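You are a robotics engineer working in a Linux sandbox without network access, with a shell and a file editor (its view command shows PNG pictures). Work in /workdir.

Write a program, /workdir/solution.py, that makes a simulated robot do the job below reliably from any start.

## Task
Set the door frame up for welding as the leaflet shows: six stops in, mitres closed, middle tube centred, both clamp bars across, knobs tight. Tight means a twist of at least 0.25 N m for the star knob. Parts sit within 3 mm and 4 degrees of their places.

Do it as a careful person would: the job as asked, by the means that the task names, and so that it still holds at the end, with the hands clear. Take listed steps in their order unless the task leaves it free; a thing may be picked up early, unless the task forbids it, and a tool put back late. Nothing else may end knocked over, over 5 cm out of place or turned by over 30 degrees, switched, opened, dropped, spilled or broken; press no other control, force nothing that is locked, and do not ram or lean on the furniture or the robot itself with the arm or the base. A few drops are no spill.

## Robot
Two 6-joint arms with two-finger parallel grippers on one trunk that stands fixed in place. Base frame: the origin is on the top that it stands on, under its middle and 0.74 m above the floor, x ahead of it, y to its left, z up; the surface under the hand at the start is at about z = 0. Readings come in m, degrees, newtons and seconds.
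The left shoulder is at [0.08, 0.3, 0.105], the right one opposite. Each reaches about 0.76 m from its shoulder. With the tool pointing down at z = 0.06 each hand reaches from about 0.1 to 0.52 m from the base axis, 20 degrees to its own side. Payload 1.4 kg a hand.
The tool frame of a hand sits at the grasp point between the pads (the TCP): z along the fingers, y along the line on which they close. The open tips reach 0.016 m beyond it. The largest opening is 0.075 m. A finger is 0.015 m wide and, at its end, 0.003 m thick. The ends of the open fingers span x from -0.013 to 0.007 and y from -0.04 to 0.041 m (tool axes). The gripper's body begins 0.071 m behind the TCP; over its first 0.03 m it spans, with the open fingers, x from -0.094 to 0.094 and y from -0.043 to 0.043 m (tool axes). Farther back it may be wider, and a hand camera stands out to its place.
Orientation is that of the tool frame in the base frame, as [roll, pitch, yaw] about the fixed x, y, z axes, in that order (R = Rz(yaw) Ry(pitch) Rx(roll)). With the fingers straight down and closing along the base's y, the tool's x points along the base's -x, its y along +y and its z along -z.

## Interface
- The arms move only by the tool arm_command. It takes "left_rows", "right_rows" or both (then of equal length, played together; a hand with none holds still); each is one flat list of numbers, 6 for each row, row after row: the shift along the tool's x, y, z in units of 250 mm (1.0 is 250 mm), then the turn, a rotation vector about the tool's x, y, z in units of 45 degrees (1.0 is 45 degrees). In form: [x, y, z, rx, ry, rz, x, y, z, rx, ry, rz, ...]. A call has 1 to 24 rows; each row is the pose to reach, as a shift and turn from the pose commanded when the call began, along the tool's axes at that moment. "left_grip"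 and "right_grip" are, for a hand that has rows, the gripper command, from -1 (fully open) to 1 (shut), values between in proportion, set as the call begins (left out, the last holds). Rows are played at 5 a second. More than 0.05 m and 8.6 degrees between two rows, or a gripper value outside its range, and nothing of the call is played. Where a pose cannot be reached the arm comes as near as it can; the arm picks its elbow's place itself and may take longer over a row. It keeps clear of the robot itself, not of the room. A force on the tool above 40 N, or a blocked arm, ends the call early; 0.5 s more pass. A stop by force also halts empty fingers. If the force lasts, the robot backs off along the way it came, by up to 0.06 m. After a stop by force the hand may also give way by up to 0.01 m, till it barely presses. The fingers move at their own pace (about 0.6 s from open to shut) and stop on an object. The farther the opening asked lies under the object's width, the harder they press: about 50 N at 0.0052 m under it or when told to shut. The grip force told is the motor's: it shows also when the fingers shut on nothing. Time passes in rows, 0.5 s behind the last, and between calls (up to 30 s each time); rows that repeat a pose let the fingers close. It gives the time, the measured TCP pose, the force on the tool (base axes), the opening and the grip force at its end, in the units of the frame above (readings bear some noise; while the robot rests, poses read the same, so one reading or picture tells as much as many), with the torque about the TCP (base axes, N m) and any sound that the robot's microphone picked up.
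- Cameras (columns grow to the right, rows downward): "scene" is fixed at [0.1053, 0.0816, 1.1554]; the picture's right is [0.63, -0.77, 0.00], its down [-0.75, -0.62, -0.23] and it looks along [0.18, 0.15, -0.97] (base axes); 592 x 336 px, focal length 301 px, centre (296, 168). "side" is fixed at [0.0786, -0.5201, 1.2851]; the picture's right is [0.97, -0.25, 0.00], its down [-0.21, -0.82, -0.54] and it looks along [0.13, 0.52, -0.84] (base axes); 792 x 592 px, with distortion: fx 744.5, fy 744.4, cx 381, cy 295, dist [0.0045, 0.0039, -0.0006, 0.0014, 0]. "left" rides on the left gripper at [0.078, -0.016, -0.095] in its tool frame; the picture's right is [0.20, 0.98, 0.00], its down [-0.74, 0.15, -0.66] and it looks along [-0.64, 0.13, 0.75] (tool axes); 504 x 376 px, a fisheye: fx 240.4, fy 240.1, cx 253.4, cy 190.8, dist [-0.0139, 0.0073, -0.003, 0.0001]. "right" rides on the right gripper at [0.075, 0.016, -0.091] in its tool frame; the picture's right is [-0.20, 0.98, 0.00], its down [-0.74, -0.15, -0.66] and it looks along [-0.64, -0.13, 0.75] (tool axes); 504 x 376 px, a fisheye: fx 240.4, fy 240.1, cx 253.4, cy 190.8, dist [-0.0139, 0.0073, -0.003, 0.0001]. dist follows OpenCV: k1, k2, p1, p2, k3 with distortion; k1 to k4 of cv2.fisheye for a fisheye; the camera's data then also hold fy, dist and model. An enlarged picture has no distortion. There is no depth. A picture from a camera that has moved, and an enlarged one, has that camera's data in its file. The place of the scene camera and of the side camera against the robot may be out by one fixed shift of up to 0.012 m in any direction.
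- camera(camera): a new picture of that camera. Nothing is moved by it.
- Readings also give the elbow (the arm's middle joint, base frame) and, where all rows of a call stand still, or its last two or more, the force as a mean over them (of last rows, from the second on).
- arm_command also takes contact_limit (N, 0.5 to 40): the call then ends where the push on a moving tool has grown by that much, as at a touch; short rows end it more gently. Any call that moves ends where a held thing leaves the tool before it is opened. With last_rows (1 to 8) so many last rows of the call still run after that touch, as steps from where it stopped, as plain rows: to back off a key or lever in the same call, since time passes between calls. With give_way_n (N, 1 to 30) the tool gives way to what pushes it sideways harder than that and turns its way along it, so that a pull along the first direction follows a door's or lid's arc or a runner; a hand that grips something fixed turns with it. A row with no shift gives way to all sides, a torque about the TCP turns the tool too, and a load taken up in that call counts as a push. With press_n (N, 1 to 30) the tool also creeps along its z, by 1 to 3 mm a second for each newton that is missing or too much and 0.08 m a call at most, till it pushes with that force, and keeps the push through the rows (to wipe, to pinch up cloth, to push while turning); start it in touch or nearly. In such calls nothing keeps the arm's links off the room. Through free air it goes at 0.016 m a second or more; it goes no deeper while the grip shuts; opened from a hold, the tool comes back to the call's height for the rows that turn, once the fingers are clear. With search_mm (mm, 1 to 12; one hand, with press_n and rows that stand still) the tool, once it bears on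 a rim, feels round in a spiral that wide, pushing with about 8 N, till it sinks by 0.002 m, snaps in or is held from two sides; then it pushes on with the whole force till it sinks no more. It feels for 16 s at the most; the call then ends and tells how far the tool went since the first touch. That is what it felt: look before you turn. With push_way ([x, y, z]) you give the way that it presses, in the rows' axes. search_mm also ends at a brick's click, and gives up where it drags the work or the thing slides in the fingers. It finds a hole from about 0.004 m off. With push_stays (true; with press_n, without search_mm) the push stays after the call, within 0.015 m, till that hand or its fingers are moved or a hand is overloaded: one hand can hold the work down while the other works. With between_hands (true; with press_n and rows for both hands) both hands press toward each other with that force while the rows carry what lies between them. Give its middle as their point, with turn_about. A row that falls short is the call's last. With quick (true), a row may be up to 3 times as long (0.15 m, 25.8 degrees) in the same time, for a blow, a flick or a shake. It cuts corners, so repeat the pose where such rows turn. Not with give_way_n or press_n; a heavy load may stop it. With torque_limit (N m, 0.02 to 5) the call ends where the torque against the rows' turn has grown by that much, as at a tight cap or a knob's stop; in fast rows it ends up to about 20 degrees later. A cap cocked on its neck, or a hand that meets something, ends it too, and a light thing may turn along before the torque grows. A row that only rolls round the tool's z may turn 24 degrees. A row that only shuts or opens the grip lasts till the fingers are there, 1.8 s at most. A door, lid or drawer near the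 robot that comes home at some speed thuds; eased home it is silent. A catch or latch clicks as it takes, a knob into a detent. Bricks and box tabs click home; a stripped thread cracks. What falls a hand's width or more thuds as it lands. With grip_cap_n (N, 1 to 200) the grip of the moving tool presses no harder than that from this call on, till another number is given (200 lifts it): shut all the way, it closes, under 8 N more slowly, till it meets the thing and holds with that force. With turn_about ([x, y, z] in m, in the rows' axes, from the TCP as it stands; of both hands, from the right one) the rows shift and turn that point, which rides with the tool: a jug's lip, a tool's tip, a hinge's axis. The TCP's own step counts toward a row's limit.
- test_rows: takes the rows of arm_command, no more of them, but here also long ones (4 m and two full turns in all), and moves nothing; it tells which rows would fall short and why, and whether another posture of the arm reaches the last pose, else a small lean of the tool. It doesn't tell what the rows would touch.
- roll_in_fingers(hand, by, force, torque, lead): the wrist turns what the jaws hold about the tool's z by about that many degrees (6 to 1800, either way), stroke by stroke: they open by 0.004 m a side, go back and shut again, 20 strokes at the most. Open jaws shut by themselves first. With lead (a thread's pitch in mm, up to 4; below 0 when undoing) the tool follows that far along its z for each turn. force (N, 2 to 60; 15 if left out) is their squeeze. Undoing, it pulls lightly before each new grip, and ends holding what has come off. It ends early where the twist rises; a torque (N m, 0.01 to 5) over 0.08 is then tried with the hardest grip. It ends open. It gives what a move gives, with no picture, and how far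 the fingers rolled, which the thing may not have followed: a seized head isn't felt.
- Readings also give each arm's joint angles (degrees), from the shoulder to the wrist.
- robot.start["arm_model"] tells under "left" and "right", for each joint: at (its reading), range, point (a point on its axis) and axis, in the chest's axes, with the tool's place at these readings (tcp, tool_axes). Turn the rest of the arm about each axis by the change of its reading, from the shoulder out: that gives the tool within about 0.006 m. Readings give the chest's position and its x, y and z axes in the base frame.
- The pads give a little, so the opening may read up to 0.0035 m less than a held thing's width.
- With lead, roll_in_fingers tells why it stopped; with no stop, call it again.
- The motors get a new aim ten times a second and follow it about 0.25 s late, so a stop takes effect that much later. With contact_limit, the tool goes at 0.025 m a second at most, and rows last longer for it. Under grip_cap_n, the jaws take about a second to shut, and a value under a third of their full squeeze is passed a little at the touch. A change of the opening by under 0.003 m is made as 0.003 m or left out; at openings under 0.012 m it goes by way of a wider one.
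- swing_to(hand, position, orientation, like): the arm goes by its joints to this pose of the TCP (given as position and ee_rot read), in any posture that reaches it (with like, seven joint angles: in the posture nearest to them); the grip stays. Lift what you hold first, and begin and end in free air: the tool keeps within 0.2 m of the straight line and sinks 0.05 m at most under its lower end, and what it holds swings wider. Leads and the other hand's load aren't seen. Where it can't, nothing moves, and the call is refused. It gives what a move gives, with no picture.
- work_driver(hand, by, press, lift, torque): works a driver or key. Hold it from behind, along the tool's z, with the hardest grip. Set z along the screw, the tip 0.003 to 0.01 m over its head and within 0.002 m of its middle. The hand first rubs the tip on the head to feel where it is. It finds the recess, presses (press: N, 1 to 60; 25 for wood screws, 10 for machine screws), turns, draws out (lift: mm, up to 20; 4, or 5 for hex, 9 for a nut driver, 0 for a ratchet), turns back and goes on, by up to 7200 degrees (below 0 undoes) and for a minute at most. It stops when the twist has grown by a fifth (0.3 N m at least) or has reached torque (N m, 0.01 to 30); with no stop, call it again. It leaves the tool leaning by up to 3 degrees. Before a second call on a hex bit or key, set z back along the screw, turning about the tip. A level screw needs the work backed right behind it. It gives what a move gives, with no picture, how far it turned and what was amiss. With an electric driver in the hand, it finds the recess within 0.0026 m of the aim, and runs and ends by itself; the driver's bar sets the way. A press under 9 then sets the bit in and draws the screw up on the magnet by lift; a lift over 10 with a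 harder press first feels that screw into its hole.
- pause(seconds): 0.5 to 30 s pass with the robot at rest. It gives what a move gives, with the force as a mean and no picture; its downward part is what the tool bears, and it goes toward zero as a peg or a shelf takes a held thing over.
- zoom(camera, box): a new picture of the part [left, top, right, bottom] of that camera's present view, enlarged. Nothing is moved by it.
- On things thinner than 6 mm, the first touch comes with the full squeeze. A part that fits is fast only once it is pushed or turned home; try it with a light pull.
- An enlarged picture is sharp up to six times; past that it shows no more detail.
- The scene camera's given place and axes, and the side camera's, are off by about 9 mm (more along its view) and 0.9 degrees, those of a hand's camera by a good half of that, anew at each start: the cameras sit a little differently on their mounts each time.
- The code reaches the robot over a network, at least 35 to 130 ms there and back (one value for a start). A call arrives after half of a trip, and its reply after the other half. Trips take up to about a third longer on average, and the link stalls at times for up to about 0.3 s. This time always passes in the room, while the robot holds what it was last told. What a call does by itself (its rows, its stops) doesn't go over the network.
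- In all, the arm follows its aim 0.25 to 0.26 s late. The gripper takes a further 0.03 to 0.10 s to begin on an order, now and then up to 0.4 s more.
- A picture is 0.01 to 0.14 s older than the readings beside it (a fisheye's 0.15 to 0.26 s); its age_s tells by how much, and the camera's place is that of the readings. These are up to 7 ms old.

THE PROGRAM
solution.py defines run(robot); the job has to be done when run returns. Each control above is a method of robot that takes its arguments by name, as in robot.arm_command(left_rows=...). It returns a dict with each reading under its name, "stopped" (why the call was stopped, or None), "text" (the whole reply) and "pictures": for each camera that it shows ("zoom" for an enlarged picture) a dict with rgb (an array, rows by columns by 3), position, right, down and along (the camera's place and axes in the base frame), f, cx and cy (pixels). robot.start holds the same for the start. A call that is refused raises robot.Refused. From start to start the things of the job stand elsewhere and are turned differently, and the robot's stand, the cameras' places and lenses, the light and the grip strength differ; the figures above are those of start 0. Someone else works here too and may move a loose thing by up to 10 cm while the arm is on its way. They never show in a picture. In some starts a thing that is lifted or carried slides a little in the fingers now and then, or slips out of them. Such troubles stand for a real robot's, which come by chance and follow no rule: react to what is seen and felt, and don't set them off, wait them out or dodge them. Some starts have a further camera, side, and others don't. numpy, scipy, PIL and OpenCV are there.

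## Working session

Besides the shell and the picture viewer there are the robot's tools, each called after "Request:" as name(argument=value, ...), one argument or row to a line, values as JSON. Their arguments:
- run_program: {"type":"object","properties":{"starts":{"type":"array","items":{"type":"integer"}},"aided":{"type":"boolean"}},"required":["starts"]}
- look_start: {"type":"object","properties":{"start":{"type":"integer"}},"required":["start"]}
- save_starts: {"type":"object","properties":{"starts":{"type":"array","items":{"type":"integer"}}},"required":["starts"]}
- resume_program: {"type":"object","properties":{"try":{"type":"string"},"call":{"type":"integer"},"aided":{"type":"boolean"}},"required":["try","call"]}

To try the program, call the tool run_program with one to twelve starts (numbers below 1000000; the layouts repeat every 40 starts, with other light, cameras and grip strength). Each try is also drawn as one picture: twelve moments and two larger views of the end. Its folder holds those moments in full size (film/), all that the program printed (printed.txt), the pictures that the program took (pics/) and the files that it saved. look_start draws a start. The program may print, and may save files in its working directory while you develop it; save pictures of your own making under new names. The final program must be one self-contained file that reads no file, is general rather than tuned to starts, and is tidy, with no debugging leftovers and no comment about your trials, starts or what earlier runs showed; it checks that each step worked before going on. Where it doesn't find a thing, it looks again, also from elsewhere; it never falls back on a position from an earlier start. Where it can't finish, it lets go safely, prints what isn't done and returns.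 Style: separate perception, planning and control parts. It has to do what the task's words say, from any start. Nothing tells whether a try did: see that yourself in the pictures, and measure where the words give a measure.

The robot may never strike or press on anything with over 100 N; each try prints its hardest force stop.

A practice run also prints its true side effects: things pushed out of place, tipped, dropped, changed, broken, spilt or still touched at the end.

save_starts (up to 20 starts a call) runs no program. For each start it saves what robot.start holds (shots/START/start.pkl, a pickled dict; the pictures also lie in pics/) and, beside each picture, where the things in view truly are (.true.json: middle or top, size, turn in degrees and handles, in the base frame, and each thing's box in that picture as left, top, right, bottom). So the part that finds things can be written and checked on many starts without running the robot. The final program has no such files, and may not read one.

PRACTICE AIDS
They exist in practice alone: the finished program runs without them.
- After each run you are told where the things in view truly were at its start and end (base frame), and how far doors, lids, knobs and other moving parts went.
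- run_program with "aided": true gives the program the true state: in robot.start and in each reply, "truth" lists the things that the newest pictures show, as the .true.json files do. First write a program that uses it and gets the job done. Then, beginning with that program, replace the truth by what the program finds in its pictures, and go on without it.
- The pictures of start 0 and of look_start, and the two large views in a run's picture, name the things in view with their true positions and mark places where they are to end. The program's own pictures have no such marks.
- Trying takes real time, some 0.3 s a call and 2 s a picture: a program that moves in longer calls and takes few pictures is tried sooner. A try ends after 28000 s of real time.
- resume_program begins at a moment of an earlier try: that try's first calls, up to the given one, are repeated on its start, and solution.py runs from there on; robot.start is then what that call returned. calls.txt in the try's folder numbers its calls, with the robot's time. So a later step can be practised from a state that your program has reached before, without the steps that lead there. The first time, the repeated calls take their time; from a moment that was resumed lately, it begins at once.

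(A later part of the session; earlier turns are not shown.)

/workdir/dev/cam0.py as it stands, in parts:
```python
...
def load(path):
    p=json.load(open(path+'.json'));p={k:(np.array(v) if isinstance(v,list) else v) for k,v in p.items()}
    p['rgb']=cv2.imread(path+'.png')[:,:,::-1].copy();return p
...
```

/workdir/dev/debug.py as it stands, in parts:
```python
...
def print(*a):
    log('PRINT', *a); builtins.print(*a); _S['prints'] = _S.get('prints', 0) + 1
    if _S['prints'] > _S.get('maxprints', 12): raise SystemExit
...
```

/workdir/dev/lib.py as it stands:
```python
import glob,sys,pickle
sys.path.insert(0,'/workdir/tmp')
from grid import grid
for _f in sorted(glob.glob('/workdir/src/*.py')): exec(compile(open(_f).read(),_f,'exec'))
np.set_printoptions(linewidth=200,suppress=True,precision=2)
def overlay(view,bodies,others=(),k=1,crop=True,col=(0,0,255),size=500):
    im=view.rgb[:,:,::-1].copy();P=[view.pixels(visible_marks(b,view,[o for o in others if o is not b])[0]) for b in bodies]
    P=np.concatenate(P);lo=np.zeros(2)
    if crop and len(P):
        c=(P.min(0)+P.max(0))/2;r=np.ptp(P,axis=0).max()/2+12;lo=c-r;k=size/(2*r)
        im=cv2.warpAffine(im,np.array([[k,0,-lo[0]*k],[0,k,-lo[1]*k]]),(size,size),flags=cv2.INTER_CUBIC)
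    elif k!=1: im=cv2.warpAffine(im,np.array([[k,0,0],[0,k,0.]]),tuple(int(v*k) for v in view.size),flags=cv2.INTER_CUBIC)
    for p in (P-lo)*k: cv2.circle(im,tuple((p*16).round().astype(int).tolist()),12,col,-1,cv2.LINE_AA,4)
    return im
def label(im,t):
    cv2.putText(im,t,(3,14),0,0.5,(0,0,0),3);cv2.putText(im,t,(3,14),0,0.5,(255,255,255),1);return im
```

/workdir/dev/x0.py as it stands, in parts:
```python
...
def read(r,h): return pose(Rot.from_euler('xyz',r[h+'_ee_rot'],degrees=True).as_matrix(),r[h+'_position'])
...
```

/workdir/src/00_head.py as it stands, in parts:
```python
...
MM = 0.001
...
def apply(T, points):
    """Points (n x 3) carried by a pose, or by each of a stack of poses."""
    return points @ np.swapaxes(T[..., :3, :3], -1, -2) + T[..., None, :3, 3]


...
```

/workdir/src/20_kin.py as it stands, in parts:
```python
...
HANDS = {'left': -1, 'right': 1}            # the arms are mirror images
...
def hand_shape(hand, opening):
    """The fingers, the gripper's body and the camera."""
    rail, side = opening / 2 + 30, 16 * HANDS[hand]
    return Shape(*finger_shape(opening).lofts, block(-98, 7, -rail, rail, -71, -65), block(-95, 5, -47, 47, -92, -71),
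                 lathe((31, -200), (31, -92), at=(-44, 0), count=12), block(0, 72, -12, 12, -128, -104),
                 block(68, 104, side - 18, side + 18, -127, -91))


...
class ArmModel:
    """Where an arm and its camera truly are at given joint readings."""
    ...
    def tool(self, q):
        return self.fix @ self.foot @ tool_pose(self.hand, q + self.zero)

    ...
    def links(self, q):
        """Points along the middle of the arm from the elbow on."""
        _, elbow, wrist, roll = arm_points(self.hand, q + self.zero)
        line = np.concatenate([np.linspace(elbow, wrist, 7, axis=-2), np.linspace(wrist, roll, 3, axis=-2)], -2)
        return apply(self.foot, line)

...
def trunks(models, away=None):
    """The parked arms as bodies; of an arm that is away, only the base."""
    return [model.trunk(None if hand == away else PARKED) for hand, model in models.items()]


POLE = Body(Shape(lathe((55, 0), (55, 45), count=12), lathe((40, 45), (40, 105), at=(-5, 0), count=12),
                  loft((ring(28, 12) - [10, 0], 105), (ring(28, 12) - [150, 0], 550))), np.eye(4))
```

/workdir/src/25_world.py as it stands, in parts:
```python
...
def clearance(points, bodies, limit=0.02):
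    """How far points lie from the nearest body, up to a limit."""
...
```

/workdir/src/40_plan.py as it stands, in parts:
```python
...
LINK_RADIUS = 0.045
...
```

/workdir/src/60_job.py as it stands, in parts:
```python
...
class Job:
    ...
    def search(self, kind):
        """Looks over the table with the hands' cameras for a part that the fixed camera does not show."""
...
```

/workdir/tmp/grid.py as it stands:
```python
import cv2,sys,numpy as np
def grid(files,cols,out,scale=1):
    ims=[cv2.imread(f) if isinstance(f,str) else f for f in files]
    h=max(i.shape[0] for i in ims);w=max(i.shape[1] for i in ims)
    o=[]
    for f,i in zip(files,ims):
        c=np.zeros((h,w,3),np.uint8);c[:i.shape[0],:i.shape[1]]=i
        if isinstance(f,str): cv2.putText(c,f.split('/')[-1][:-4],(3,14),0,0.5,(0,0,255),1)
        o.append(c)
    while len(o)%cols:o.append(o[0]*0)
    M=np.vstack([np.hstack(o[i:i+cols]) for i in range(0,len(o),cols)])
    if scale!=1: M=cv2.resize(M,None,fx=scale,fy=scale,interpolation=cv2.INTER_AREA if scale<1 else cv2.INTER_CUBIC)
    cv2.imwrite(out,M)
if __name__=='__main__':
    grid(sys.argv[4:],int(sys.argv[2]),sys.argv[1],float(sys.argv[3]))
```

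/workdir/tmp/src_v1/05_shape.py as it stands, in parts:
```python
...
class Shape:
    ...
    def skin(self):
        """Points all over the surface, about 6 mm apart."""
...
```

```bash
cd /workdir && sed -n 470,514p runs/026_start35/log.txt | cut -c1-230; sed -n 1230,1270p runs/026_start35/calls.txt | cut -c1-200; cat > tmp/k.py <<'E'
import pickle,numpy as np
np.set_printoptions(linewidth=220,suppress=True,precision=1)
D=pickle.load(open('runs/026_start35/moves.pkl','rb'))
idx=[i for i,d in enumerate(D) if d[1]=='star knob' and d[0]=='right']
for i in range(idx[0],idx[0]+110):
    d=D[i]; print(i,d[0][0],(d[1] or '-')[:4],d[2],'read',d[5],'cmd-read',d[6]-d[5])
E
python3 tmp/k.py | tail -75
```

```text
 1424 1178   set_opening -> 0.0 w 34.7
 1428 1181   fit#123 star knob share 0.51 moved [ 0.5  0.   2.  -0.9 -0.6  0.1]
 1428 1181   fit#124 star knob share 0.51 moved [ 0.6 -0.   2.  -0.9 -0.7  0.1]
 1428 1182   fit#125 plate share 0.71 moved [-0.3  0.  -0.7 -0.   0.   0.1]
 1428 1182   sink 
 1432 1183    move_to -> err [ 0.7  0.3  0.1 -0.1  0.1  0.1] F [-0.3, 0.9, 1.1]
 1434 1186      fit#126 plate share 0.76 moved [-0.3 -0.5  0.3  0.1  0.2 -0.1]
 1436 1188      fit#127 plate share 0.75 moved [-0.1  0.2 -0.2  0.   0.   0. ]
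 1436 1188     settle -> True err [ 0.1 -0.1  0.4 -0.2 -0.4 -1.4] F [2.8, 0.6, 1.7]
 1436 1188    guide -> TRUTH right star_knob true-believed [ 0.8 -0.8  1.1] yaw -29.6 tool [ 1.1 -0.3 -1.1] at [  0.2 -50.2  61.9] lean 0
 1438 1189    move_to -> err [-0.2  0.8  2.8 -0.   0.  -0.4] F [-1.1, 0.9, 7.5]
 1438 1189   sink -> True
 1438 1189   screw_on [ 25.62   9.37 102.73  70.6   87.81 -95.61] [ 0.8 -0.2  6.8  0.1  0.  -0.4]
 1446 1191   stroke -> False angle 119 twist 0.10 w 34.7
 1447 1192   set_opening -> 54.0 w 53.8
 1454 1195   settle -> True err [-1.   0.1 -0.4 -0.2  0.1  0.3] F [2.1, 1.3, 0.6]
 1456 1196   set_opening -> 0.0 w 34.7
 1465 1198   stroke -> False angle 119 twist 0.07 w 34.7
 1467 1199   set_opening -> 54.0 w 53.6
 1474 1202   settle -> True err [-0.   1.  -0.3 -0.  -0.   0.5] F [2.7, 1.3, -0.1]
 1475 1203   set_opening -> 0.0 w 34.7
 1478 1204    STOPPED stopped in row 9 (right hand): the torque grew by the amount asked; the commanded pose is now the measured one
 1487 1207   stroke -> False angle 117 twist 0.06 w 34.7
 1489 1208   set_opening -> 54.0 w 53.8
 1499 1214   settle -> False err [-0.2 -0.2  0.2 -0.1  0.4  5.4] F [2.5, 0.9, 0.2]
 1500 1215   set_opening -> 0.0 w 34.9
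 1510 1218   stroke -> False angle 117 twist 0.08 w 34.9
 1512 1219   set_opening -> 54.0 w 53.8
 1517 1221   settle -> True err [ 0.6 -1.1  0.3 -0.  -0.   2. ] F [3.6, 1.4, 0.6]
 1519 1222   set_opening -> 0.0 w 34.7
 1528 1225   stroke -> False angle 117 twist 0.12 w 34.7
 1530 1226   set_opening -> 54.0 w 53.8
 1535 1228   settle -> True err [ 1.1 -0.  -0.   0.2  0.   1.8] F [3.8, 0.8, 1.9]
 1537 1229   set_opening -> 0.0 w 34.7
 1547 1232   stroke -> False angle 116 twist 0.09 w 34.7
 1549 1233   set_opening -> 54.0 w 53.8
 1559 1239   settle -> False err [ 3.4  4.1 -0.   1.   3.1 13.6] F [0.8, 1.2, -0.1]
 1560 1240   set_opening -> 0.0 w 36.9
 1571 1243   stroke -> False angle 114 twist 0.11 w 36.7
 1572 1244   set_opening -> 54.0 w 53.6
 1582 1250   settle -> False err [ 4.2  4.   0.4  0.7  2.6 13.9] F [0.4, 1.0, -0.2]
 1584 1251   set_opening -> 0.0 w 38.0
 1594 1254   stroke -> False angle 114 twist 0.04 w 37.8
 1595 1255   set_opening -> 54.0 w 53.8
 1604 1261   settle -> False err [ 1.1  1.4  7.6  0.7  6.5 19.3] F [-2.2, -0.9, -0.9]
1230 1541.3 s arm_command
1231 1544.3 s arm_command
1232 1547.2 s arm_command
1233 1548.6 s arm_command
1234 1551.3 s arm_command
1235 1553.9 s arm_command
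1236 1555.2 s arm_command
1237 1556.3 s arm_command
1238 1557.5 s arm_command
1239 1558.7 s arm_command
1240 1560.2 s arm_command
1241 1564.4 s arm_command
1242 1567.6 s arm_command
1243 1570.7 s arm_command
1244 1572.3 s arm_command
1245 1575.1 s arm_command
1246 1577.6 s arm_command
1247 1578.8 s arm_command
1248 1579.9 s arm_command
1249 1581.1 s arm_command
1250 1582.3 s arm_command
1251 1583.8 s arm_command
1252 1587.2 s arm_command
1253 1590.4 s arm_command
1254 1593.5 s arm_command
1255 1594.9 s arm_command
1256 1597.7 s arm_command
1257 1600.2 s arm_command
1258 1601.4 s arm_command
1259 1602.6 s arm_command
1260 1603.3 s arm_command
1261 1604.1 s arm_command
1262 1605.6 s arm_command
1263 1606.4 s arm_command
1264 1610.2 s arm_command
1265 1613.6 s arm_command
1266 1615.2 s arm_command
1267 1616.8 s arm_command
1268 1619.3 s arm_command
1269 1620.1 s arm_command
1270 1620.8 s arm_command
671 r star follow! read [16.4 20.2 90.1 72.8 88.9 10.9] cmd-read [-0.4 -2.   1.1 -1.8  1.2  4.2]
672 r - None read [16.3 20.2 90.2 72.9 88.6 11. ] cmd-read [-0.3 -2.   1.1 -1.8  1.4  4.1]
673 r - follow read [  25.3   10.7  101.9   72.    88.6 -100.4] cmd-read [ 1.4 -2.7  2.5 -3.8  1.5  4.4]
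674 r - nudge read [  25.3   10.7  101.8   72.3   88.7 -103.4] cmd-read [ 1.2 -1.9  1.6 -2.3  1.4  4.9]
675 r - nudge read [  25.3   10.6  101.9   72.3   88.7 -106.1] cmd-read [ 1.1 -1.9  1.8 -2.1  1.5  5. ]
676 r - nudge read [  25.2   10.4  102.    72.4   88.6 -108.2] cmd-read [ 1.1 -1.9  1.8 -2.2  1.5  4.9]
677 r - nudge read [  25.2   10.3  102.1   72.7   87.1 -110.4] cmd-read [ 0.9 -2.1  2.  -2.4  0.7  4.9]
678 r - None read [  25.    10.3  102.1   73.9   87.2 -110.5] cmd-read [ 1.1 -2.   2.  -3.6  0.6  5. ]
679 r star follow! read [15.9 22.2 87.6 74.9 87.8  8.8] cmd-read [ 0.  -4.3  3.9 -4.2  2.3  6.4]
680 r - None read [15.9 22.2 87.6 74.9 88.  10. ] cmd-read [ 0.  -4.3  4.  -4.2  2.1  5.2]
681 r - follow read [  25.5   10.4  102.1   71.9   87.9 -100.5] cmd-read [ 1.4 -2.7  2.6 -4.   2.2  4.6]
682 r - nudge read [  25.4   10.4  102.1   72.    87.8 -103.4] cmd-read [ 1.  -1.8  1.6 -2.4  1.6  4.7]
683 r - nudge read [  25.4   10.4  102.1   72.2   87.8 -106. ] cmd-read [ 1.  -2.   1.8 -2.3  1.2  4.8]
684 r - nudge read [  25.5   10.3  102.2   72.2   87.9 -108.2] cmd-read [ 1.  -2.1  1.9 -2.2  1.3  5. ]
685 r - nudge read [  25.3   10.1  102.3   72.3   87.8 -110.4] cmd-read [ 1.1 -2.   2.  -2.2  1.4  4.9]
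686 r - None read [  25.3   10.1  102.5   73.4   88.  -110.5] cmd-read [ 1.1 -2.   1.8 -3.3  1.2  5. ]
687 r star follow! read [15.9 22.2 87.6 75.  87.6  8.6] cmd-read [ 0.  -4.5  4.2 -4.5  2.7  6.6]
688 r - None read [15.9 22.3 87.6 75.3 87.4  8.5] cmd-read [ 0.  -4.5  4.2 -4.7  3.   6.7]
689 r - follow read [  24.7   11.6  100.5   74.1   87.2 -103.6] cmd-read [ 2.5 -4.   4.5 -6.4  3.2  7.8]
690 r - nudge read [  24.4   11.7  100.1   75.3   86.9 -109.1] cmd-read [ 1.8 -2.5  2.8 -4.4  2.1  7.9]
691 r - nudge read [  24.2   11.7   99.1   76.9   86.7 -114.2] cmd-read [ 1.7 -2.6  3.8 -5.   2.2  7.8]
692 r - nudge read [  24.1   11.8   99.    77.8   86.7 -116.8] cmd-read [ 1.5 -2.5  3.1 -4.4  2.1  5.4]
693 r - nudge read [  24.4   11.8   98.5   78.3   86.7 -116.9] cmd-read [ 1.1 -2.6  3.6 -4.   2.   2.9]
694 r - None read [  24.4   11.8   98.6   78.6   86.9 -116.9] cmd-read [ 1.1 -2.6  3.5 -4.3  1.8  2.9]
695 r star follow! read [ 19.5  25.1  82.4  81.3  85.2 -25.2] cmd-read [ -3.6  -7.4   9.6 -10.9   5.4  40.4]
696 r - None read [ 19.6  25.   82.4  81.3  85.2 -23.5] cmd-read [ -3.6  -7.4   9.5 -10.9   5.4  38.7]
697 r - follow read [  24.6   18.    90.5   86.2   84.9 -109.3] cmd-read [  2.6 -10.5  14.6 -18.7   5.7  13.5]
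698 r - nudge read [  24.7   18.    90.5   86.8   84.8 -110.9] cmd-read [ 2.6 -3.5  3.1 -4.   3.1  4.4]
699 r - nudge read [  24.6   18.    90.5   86.9   84.5 -112. ] cmd-read [ 2.6 -3.5  3.1 -3.7  3.5  3.8]
700 r - nudge read [  24.7   18.    90.6   86.9   84.3 -112.7] cmd-read [ 2.5 -3.4  3.  -3.6  3.6  3.5]
701 r - nudge read [  24.6   18.    90.5   86.9   83.4 -113.4] cmd-read [ 2.6 -3.5  3.1 -3.6  4.3  3.5]
702 r - None read [  24.8   18.    90.5   87.3   83.5 -113.4] cmd-read [ 2.5 -3.5  3.1 -4.   4.2  3.5]
703 r star follow! read [ 21.9  26.9  79.3  84.   83.9 -41.5] cmd-read [ -6.   -9.3  12.7 -13.7   6.8  56.7]
704 r - None read [ 21.8  27.   79.5  86.1  83.7 -39.7] cmd-read [ -5.9  -9.4  12.5 -15.8   7.   54.9]
705 r - follow read [ 25.4  16.1  96.8  78.3  86.  -93.1] cmd-read [  1.9  -8.7   8.5 -10.8   4.7  -2.7]
706 r - nudge read [ 25.5  18.9  93.1  83.3  83.8 -94.8] cmd-read [ 1.8 -6.3  6.1 -8.5  5.1 -0.9]
707 r - nudge read [ 25.2  19.4  92.4  84.3  83.1 -94.7] cmd-read [-0.4 -4.1  4.  -4.7  4.2  1.1]
708 r - nudge read [ 25.2  19.6  92.3  84.6  82.7 -94.8] cmd-read [-0.5 -3.9  3.3 -3.9  3.8  1.2]
709 r - nudge read [ 25.4  19.9  92.2  84.8  82.4 -94.7] cmd-read [-0.7 -3.9  3.3 -3.9  3.8  1.1]
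710 r - None read [ 25.9  20.1  92.   86.7  80.1 -95.2] cmd-read [-1.2 -4.1  3.4 -5.7  6.1  1.6]
711 r - None read [ 25.8  20.2  92.   89.   79.7 -95. ] cmd-read [-1.1 -4.2  3.5 -8.   6.5  1.4]
712 r - follow read [ 25.8  20.1  92.   89.   79.7 -95. ] cmd-read [ -1.1  -2.8 -11.1  -1.3   6.5   1.4]
713 r - follow read [-130.1   10.    55.6   86.   103.8    0.1] cmd-read [ -5.   -1.9  20.6  -8.1 -12.1   0.8]
714 r - None read [-130.1   10.1   55.6   86.   103.9   -0. ] cmd-read [-0.  -0.1  0.  -0.  -0.1  0.1]
715 r - follow read [ 27.4   7.9  95.1  78.3  89.4 -95.2] cmd-read [ 0.  -1.4  0.8 -1.  -1.  -0.9]
716 r - follow read [ 26.1   8.7 100.4  73.5  89.1 -95.6] cmd-read [-0.3  1.2  0.5 -1.2 -0.9 -0.7]
717 r - follow read [ 26.1   9.5 104.1  68.8  89.1 -95.7] cmd-read [-0.3  0.9  1.  -1.3 -0.9 -0.6]
718 r - nudge read [ 26.    8.7 104.1  69.2  89.1 -95.8] cmd-read [-0.2 -0.9  1.   0.6 -0.8 -0.5]
719 r - nudge read [ 26.    9.6 104.1  69.2  88.9 -95.8] cmd-read [-0.3  0.4  1.   0.6 -0.6 -0.5]
720 r - nudge read [ 26.    8.4 104.5  69.   88.8 -95.9] cmd-read [-0.2 -0.7  0.6  0.8 -0.5 -0.4]
721 r - nudge read [ 26.    9.  104.8  68.   88.8 -95.8] cmd-read [-0.2  0.7  0.3 -0.4 -0.5 -0.5]
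722 r - nudge read [ 26.    8.  104.8  68.2  88.8 -95.9] cmd-read [-0.2 -0.7  0.3  0.8 -0.5 -0.4]
723 r - nudge read [ 26.    8.9 104.9  68.3  88.8 -95.8] cmd-read [-0.2  0.5  0.2  0.7 -0.5 -0.5]
724 r - nudge read [ 25.9   8.4 104.8  68.3  88.8 -95.9] cmd-read [-0.1 -1.2  0.2  0.8 -0.4 -0.4]
725 r - nudge read [ 25.9   8.4 104.9  68.2  88.7 -95.6] cmd-read [-0.1 -1.2  0.2  0.8 -0.4  0.5]
726 r - nudge read [ 26.9   8.3 104.9  68.2  89.5 -95.7] cmd-read [ 0.  -1.1  0.2  0.8  0.6  0.5]
727 r - nudge read [ 25.7   8.4 104.9  68.3  89.1 -95.6] cmd-read [ 0.2 -1.2  0.2  0.7 -0.6  0.5]
728 r - nudge read [ 27.1   8.4 104.8  68.4  89.  -95.7] cmd-read [-0.1 -1.2  0.2  0.7 -0.5  0.5]
729 r - nudge read [ 25.8   8.3 104.9  68.3  89.  -95.7] cmd-read [ 0.1 -1.1  0.2  0.8 -0.6  0.5]
730 r - nudge read [ 26.9   8.3 104.9  68.3  88.9 -95.7] cmd-read [ 0.  -1.1  0.2  0.7 -0.5  0.6]
731 r - nudge read [ 25.9   8.3 104.9  68.4  89.  -95.5] cmd-read [-0.1 -1.1  0.2  0.6 -0.6  0.3]
732 r - nudge read [ 26.9   8.3 104.9  68.4  89.  -95.9] cmd-read [ 0.1 -1.1  0.2  0.6 -0.5 -0.4]
733 r - nudge read [ 25.9   8.2 104.9  68.3  89.  -95.7] cmd-read [-0.1 -1.1  0.1  0.7 -0.6 -0.5]
734 r - nudge read [ 26.8   8.3 104.9  68.3  88.9 -95.8] cmd-read [ 0.1 -1.1  0.2  0.7 -0.5 -0.5]
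735 r - nudge read [ 26.    8.2 105.   68.3  88.9 -95.8] cmd-read [-0.1 -1.   0.1  0.7 -0.5 -0.5]
736 r - nudge read [ 26.8   8.2 104.9  68.3  88.9 -95.9] cmd-read [ 0.2 -1.   0.1  0.7 -0.5 -0.4]
737 r - nudge read [ 26.    8.3 104.9  68.3  88.9 -95.7] cmd-read [-0.2 -1.1  0.1  0.7 -0.5 -0.5]
738 r - nudge read [ 26.6   8.2 105.   68.3  88.9 -95.8] cmd-read [ 0.3 -1.   0.1  0.7 -0.5 -0.5]
739 r - nudge read [ 26.    8.3 104.9  68.4  88.9 -95.8] cmd-read [-0.1 -1.1  0.2  0.7 -0.5 -0.5]
740 r - nudge read [ 26.5   8.2 104.9  68.4  88.9 -95.8] cmd-read [ 0.4 -1.   0.1  0.7 -0.5 -0.4]
741 r - None read [ 26.5   8.2 105.   68.4  88.9 -95.8] cmd-read [ 0.4 -1.   0.1  0.6 -0.5 -0.4]
742 r star follow! read [16.  19.4 91.  71.6 89.3 13.8] cmd-read [-0.4 -1.8  0.5 -1.1  1.2  1.3]
743 r - None read [16.  19.6 90.9 71.9 89.  13.7] cmd-read [-0.4 -1.9  0.7 -1.3  1.5  1.4]
744 r - follow read [ 25.9  10.5 102.   71.4  88.9 -97.6] cmd-read [ 1.3 -3.2  3.1 -3.7  1.6  1.3]
745 r - nudge read [ 25.9  10.5 102.   71.5  88.9 -98.1] cmd-read [ 1.1 -1.9  1.8 -2.1  1.5  1.8]
```

```bash
cd /workdir && cat > tmp/k2.py <<'E'
exec(open('/workdir/dev/rl.py').read())
D=pickle.load(open('tmp/self.pkl','rb'))
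ms={h:ArmModel(h,None) for h in HANDS}
rows=[]
import re
for hand,op,Q,t in D:
    m=ms[hand]; skin=hand_shape(hand,round(op/MM)).skin[::3]
    mm=re.search(r'row[s]? (\d+)',t)
    bad='would meet' in t
    first=int(mm.group(1)) if bad and mm else 99
    if first<13: continue
    q=Q[12:]; T=m.tool(q)
    b=[POLE,*trunks(ms,hand)]
    c=[min(clearance(apply(T,skin),[x],.1).min(),clearance(m.links(q),[x],.15).min()-LINK_RADIUS) for x in b]
    rows.append((min(c),np.argmin(c),bad))
R=np.array(rows)
for k,n in enumerate(['pole','left','right']):
    print(n,[(lo,'%d/%d'%(R[s,2].sum(),s.sum())) for lo in range(0,60,5) for s in [(R[:,1]==k)&(R[:,0]*1e3>=lo)&(R[:,0]*1e3<lo+5)]])
print([t for *_,t in D if 'would meet' in t][0][:600])
E
python3 tmp/k2.py; python3 - <<'E'
import json,glob
d=json.load(open(sorted(glob.glob('/workdir/shots/1/pics/*scene.true.json'))[0]))
for t in (d if isinstance(d,list) else d['things']): print({k:v for k,v in t.items() if k not in('box',)})
E
```

```text
{'name': 'round stop', 'centre': [0.183, -0.385, 0.021], 'size': [0.024, 0.024, 0.041], 'yaw': 55.0, 'tilt': 0, 'foot_top_z': [0.0, 0.041]}
{'name': 'round stop', 'centre': [0.177, -0.251, 0.021], 'size': [0.024, 0.024, 0.041], 'yaw': 174.0, 'tilt': 0, 'foot_top_z': [0.0, 0.041]}
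{'name': 'round stop', 'centre': [0.19, -0.206, 0.021], 'size': [0.024, 0.024, 0.041], 'yaw': -176.0, 'tilt': 0, 'foot_top_z': [0.0, 0.041]}
{'name': 'round stop', 'centre': [0.316, -0.148, 0.012], 'size': [0.024, 0.024, 0.041], 'yaw': 1.0, 'tilt': 90, 'foot_top_z': [-0.005, 0.029]}
{'name': 'round stop', 'centre': [0.182, 0.116, 0.021], 'size': [0.024, 0.024, 0.041], 'yaw': -107.0, 'tilt': 0, 'foot_top_z': [0.0, 0.041]}
{'name': 'round stop', 'centre': [0.376, -0.376, 0.021], 'size': [0.024, 0.024, 0.041], 'yaw': 94.0, 'tilt': 0, 'foot_top_z': [0.0, 0.041]}
{'name': 'long frame tube', 'centre': [0.467, 0.415, 0.01], 'size': [0.224, 0.02, 0.02], 'yaw': 74.0, 'tilt': 0, 'foot_top_z': [0.0, 0.02]}
{'name': 'long frame tube', 'centre': [0.392, 0.377, 0.01], 'size': [0.224, 0.02, 0.02], 'yaw': -88.0, 'tilt': 0, 'foot_top_z': [0.0, 0.02]}
{'name': 'short frame tube', 'centre': [0.33, 0.32, 0.01], 'size': [0.124, 0.02, 0.02], 'yaw': -90.0, 'tilt': 0, 'foot_top_z': [0.0, 0.02]}
{'name': 'short frame tube', 'centre': [0.156, 0.213, 0.01], 'size': [0.124, 0.02, 0.02], 'yaw': 56.0, 'tilt': 0, 'foot_top_z': [0.0, 0.02]}
{'name': 'middle tube', 'centre': [0.227, 0.479, 0.01], 'size': [0.084, 0.02, 0.02], 'yaw': -97.0, 'tilt': 0, 'foot_top_z': [0.0, 0.02]}
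{'name': 'clamp bar', 'centre': [0.454, -0.161, 0.006], 'size': [0.024, 0.12, 0.012], 'yaw': 116.0, 'tilt': 0, 'foot_top_z': [0.0, 0.012]}
{'name': 'clamp bar', 'centre': [0.43, -0.257, 0.006], 'size': [0.024, 0.12, 0.012], 'yaw': -107.0, 'tilt': 0, 'foot_top_z': [0.0, 0.012]}
{'name': 'star knob', 'centre': [0.518, -0.343, 0.015], 'size': [0.04, 0.036, 0.029], 'yaw': -55.0, 'tilt': 0, 'foot_top_z': [0.0, 0.029]}
{'name': 'star knob', 'centre': [0.446, -0.348, 0.015], 'size': [0.04, 0.036, 0.029], 'yaw': -135.0, 'tilt': 0, 'foot_top_z': [0.0, 0.029]}
{'name': 'door frame leaflet', 'centre': [0.67, 0.0, 0.133], 'size': [0.42, 0.193, 0.265], 'yaw': -90.0, 'tilt': 0, 'foot_top_z': [0.0, 0.265]}Traceback (most recent call last):
  File "/workdir/tmp/k2.py", line 6, in <module>
    for hand,op,Q,t in D:
        ^^^^^^^^^^^
ValueError: too many values to unpack (expected 4)
```

```bash
cd /workdir && ls runs | tail -8; ls runs/029*; cat > tmp/k2.py <<'E'
exec(open('/workdir/dev/rl.py').read())
D=[d for f in glob.glob('runs/029*/self.pkl') for d in pickle.load(open(f,'rb'))]
ms={h:ArmModel(h,None) for h in HANDS}
rows=[]
import re
print([t for *_,t in D if 'would meet' in t][0][:600])
for hand,op,Q,t in D:
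    m=ms[hand]; skin=hand_shape(hand,round(op/MM)).skin[::3]
    mm=re.search(r'row[s]? (\d+)',t)
    bad='would meet' in t
    first=int(mm.group(1)) if bad and mm else 99
    if first<13: continue
    q=Q[12:]; T=m.tool(q)
    b=[POLE,*trunks(ms,hand)]
    c=[min(clearance(apply(T,skin),[x],.1).min(),clearance(m.links(q),[x],.15).min()-LINK_RADIUS) for x in b]
    rows.append((min(c),np.argmin(c),bad))
R=np.array(rows)
for k,n in enumerate(['pole','left','right']):
    print(n,[(lo,'%d/%d'%(R[s,2].sum(),s.sum())) for lo in range(0,60,5) for s in [(R[:,1]==k)&(R[:,0]*1e3>=lo)&(R[:,0]*1e3<lo+5)]])
E
python3 tmp/k2.py; grep -l -i "rack" shots/*/pics/*scene.true.json | wc -l; grep -h -i -A12 "rack" shots/0/pics/*scene.true.json | tr -d '\n ' | cut -c1-400
```

```text
026_start5
026_start7
026_start8
026_start9
027_start1
028_start1
029_start1
029_start31
runs/029_start1:
calls.txt
film
film.png
log.txt
moves.pkl
pics
printed.txt
self.pkl
solution.py

runs/029_start31:
calls.txt
film
film.png
log.txt
moves.pkl
pics
printed.txt
self.pkl
solution.py
left hand would fall short: row 19, 20, 21, 22, 23, 24 (row 19: the arm would meet the robot's body; short by 0.009 m and 1.0 degrees; no clear posture reaches the last pose from here)
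pole [(0, '10/164'), (5, '11/154'), (10, '5/138'), (15, '2/138'), (20, '3/155'), (25, '1/120'), (30, '0/128'), (35, '0/103'), (40, '0/120'), (45, '0/113'), (50, '0/93'), (55, '0/93')]
left [(0, '54/98'), (5, '46/87'), (10, '24/78'), (15, '26/113'), (20, '19/121'), (25, '15/137'), (30, '8/139'), (35, '2/146'), (40, '1/148'), (45, '0/148'), (50, '0/132'), (55, '0/159')]
right [(0, '46/78'), (5, '51/91'), (10, '29/92'), (15, '23/100'), (20, '19/135'), (25, '2/112'), (30, '3/135'), (35, '3/137'), (40, '2/141'), (45, '0/135'), (50, '0/145'), (55, '0/164')]
0
```

```bash
cd /workdir && python3 - <<'E'
import json,glob,collections
c=collections.Counter()
for s in range(40):
    fs=sorted(glob.glob(f'/workdir/shots/{s}/pics/*.true.json'))
    seen={}
    for f in fs:
        d=json.load(open(f))
        for t in (d if isinstance(d,list) else d['things']): seen[(t['name'],tuple(t['centre']))]=t
    for (n,p),t in seen.items(): c[n,p[2],t['tilt']]+=1
for k,v in sorted(c.items()): print(k,v)
E
cat dev/tplan.py dev/lib.py; cat tmp/sk.py
```

```text
('clamp bar', 0.006, 0) 80
('door frame leaflet', 0.133, 0) 29
('long frame tube', 0.01, 0) 80
('middle tube', 0.01, 0) 40
('round stop', 0.012, 90) 11
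('round stop', 0.021, 0) 228
('short frame tube', 0.01, 0) 80
('star knob', 0.015, 0) 80
exec(open('/workdir/dev/lib.py').read())
import time,json
NAMES={'round stop':STOP,'long frame tube':LONG_TUBE,'short frame tube':SHORT_TUBE,'middle tube':MIDDLE_TUBE,'clamp bar':BAR,'star knob':KNOB}
def truth_pose(t):
    k=NAMES[t['name']];yaw=t['yaw']+{LONG_TUBE:180,SHORT_TUBE:180,BAR:90}.get(k,0)
    return pose(t['centre'])@turn(Z,yaw)@turn(Y,t['tilt'] if t['tilt']>45 else 0)
def layout(n):
    T={}
    for f in glob.glob(f'/workdir/shots/{n}/pics/*.true.json'):
        for t in json.load(open(f))['things']: T[t['name'],tuple(t['centre'])]=t
    S=pickle.load(open(f'/workdir/shots/{n}/start.pkl','rb'))
    PX,P=json.load(open('/workdir/tmp/plates.json'))[str(n)]
    w=World(pose([PX,P,PLATE_TOP]));w.rack=Body(RACK,pose([PX-.0555,P-.2895,RACK_TOP]))
    w.table=oblong(PX-.4,PX+.45,P-.65,P+.65);w.wall=Body(Shape(block(800,820,-1000,1000,0,120)),pose([PX-.35,0,0]))
    for t in T.values():
        if t['name'] in NAMES: w.parts.append(Part(NAMES[t['name']],truth_pose(t)))
        elif 'leaflet' in t['name']: w.leaflet=Body(LEAFLET,pose([*t['centre'][:2],0])@turn(Z,t['yaw']+90)@pose([-.0965,0,0]))
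    ms={}
    for h in HANDS:
        M=inverse(pose(S[h+'_position'],Rotation.from_euler('xyz',S[h+'_ee_rot'],degrees=True).as_matrix()))@View(S['pictures'][h]).given
        ms[h]=ArmModel(h,M)
    return w,ms
def simulate(w,ms,verbose=False):
    out=[];Q={h:PARKED.copy() for h in HANDS};worst=0
    for _ in range(45):
        t0=time.time();m=plan_next(w,ms);worst=max(worst,time.time()-t0)
        if isinstance(m,Kind): out.append('MISSING '+m.name); break
        if not m:
            if w.loose(): out.append('FAIL %s'%[(p.kind.name,p.position.round(3).tolist(),int(heading(p.pose[:3,0] if p.pose[2,2]>.5 else p.pose[:3,2]))) for p in w.loose()][:2])
            break
        if isinstance(m,Rake):
            M=ms[m.hand];d=(m.end-m.start)[:3,3];m.part.pose=pose(d-.01*unit(d))@m.part.pose
            out.append('RAKE%s%d/%d'%(m.hand[0].upper(),angle_between(m.start[:3,2],-Z),norm(d)*1e3))
            try: plan_path(M,PARKED,M.solve(raised(m.start,HOVER)),hand_shape(m.hand,0).skin[::4],obstacles(w,ms,m.hand))
            except Trouble: out.append('NOPATH0')
            continue
        a,b=m;h=a.hand;M=ms[h];p=a.site.part;kind=p.kind;stage=0
        try:
            q=M.solve(raised(a.tool,HOVER));pts=hand_shape(h,round(a.opening/MM)).skin[::4]
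            plan_path(M,PARKED,q,pts,obstacles(w,ms,h));q2=M.solve(raised(b.tool,HOVER));stage=1
            plan_path(M,q,q2,np.r_[pts,apply(inverse(a.grasp),kind.shape.skin[::2])],obstacles(w,ms,h,p));stage=2
            plan_path(M,q2,PARKED,pts,obstacles(w,ms,h,p))
        except Trouble as e:
            out.append('NOPATH%d'%stage)
            if verbose: yield stage,a,b
        p.pose=b.at;p.seat=b.site.seat
        if p.seat and kind is KNOB: w.tight.add(p.seat)
        out.append('%s%s%d/%d%s%s'%(kind.name[0] if kind not in(SHORT_TUBE,KNOB) else 'hk'[kind is KNOB],h[0].upper(),angle_between(a.tool[:3,2],-Z),angle_between(b.tool[:3,2],-Z),'' if p.seat else '*','!'*(int(a.opening-a.width<.008)+int(b.opening-b.width<.008))))
    yield out,worst
if __name__=='__main__':
    for n in map(int,sys.argv[1:]):
        w,ms=layout(n);t0=time.time();out,worst=next(simulate(w,ms))
        print(n,'y%.2f'%w.plate.position[1],len(w.parts),'t%.0f/%.1f'%(time.time()-t0,worst),' '.join(out),flush=True)
import glob,sys,pickle
sys.path.insert(0,'/workdir/tmp')
from grid import grid
for _f in sorted(glob.glob('/workdir/src/*.py')): exec(compile(open(_f).read(),_f,'exec'))
np.set_printoptions(linewidth=200,suppress=True,precision=2)
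def overlay(view,bodies,others=(),k=1,crop=True,col=(0,0,255),size=500):
    im=view.rgb[:,:,::-1].copy();P=[view.pixels(visible_marks(b,view,[o for o in others if o is not b])[0]) for b in bodies]
    P=np.concatenate(P);lo=np.zeros(2)
    if crop and len(P):
        c=(P.min(0)+P.max(0))/2;r=np.ptp(P,axis=0).max()/2+12;lo=c-r;k=size/(2*r)
        im=cv2.warpAffine(im,np.array([[k,0,-lo[0]*k],[0,k,-lo[1]*k]]),(size,size),flags=cv2.INTER_CUBIC)
    elif k!=1: im=cv2.warpAffine(im,np.array([[k,0,0],[0,k,0.]]),tuple(int(v*k) for v in view.size),flags=cv2.INTER_CUBIC)
    for p in (P-lo)*k: cv2.circle(im,tuple((p*16).round().astype(int).tolist()),12,col,-1,cv2.LINE_AA,4)
    return im
def label(im,t):
    cv2.putText(im,t,(3,14),0,0.5,(0,0,0),3);cv2.putText(im,t,(3,14),0,0.5,(255,255,255),1);return im
import glob,re,collections,sys
out=collections.defaultdict(list)
for f in sorted(glob.glob('runs/%s_start*/log.txt'%sys.argv[1])):
    kind=None;z=None
    for l in open(f):
        m=re.search(r' move (left|right) (\w+)',l)
        if m: kind=m[2]
        if re.search(r'sink $',l.rstrip('\n')): z=[]
        m=re.search(r'move_to -> err \[([^\]]*)\] F \[([^\]]*)\]',l)
        if m and z is not None: z.append(round(float(m[1].split()[2])))
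        m=re.search(r'sink -> (\w+)',l)
        if m: out[kind,m[1]].append(z);z=None
for k,v in sorted(out.items()): print(k,len(v),' '.join(','.join(map(str,z[1:])) for z in v[:45]))
```

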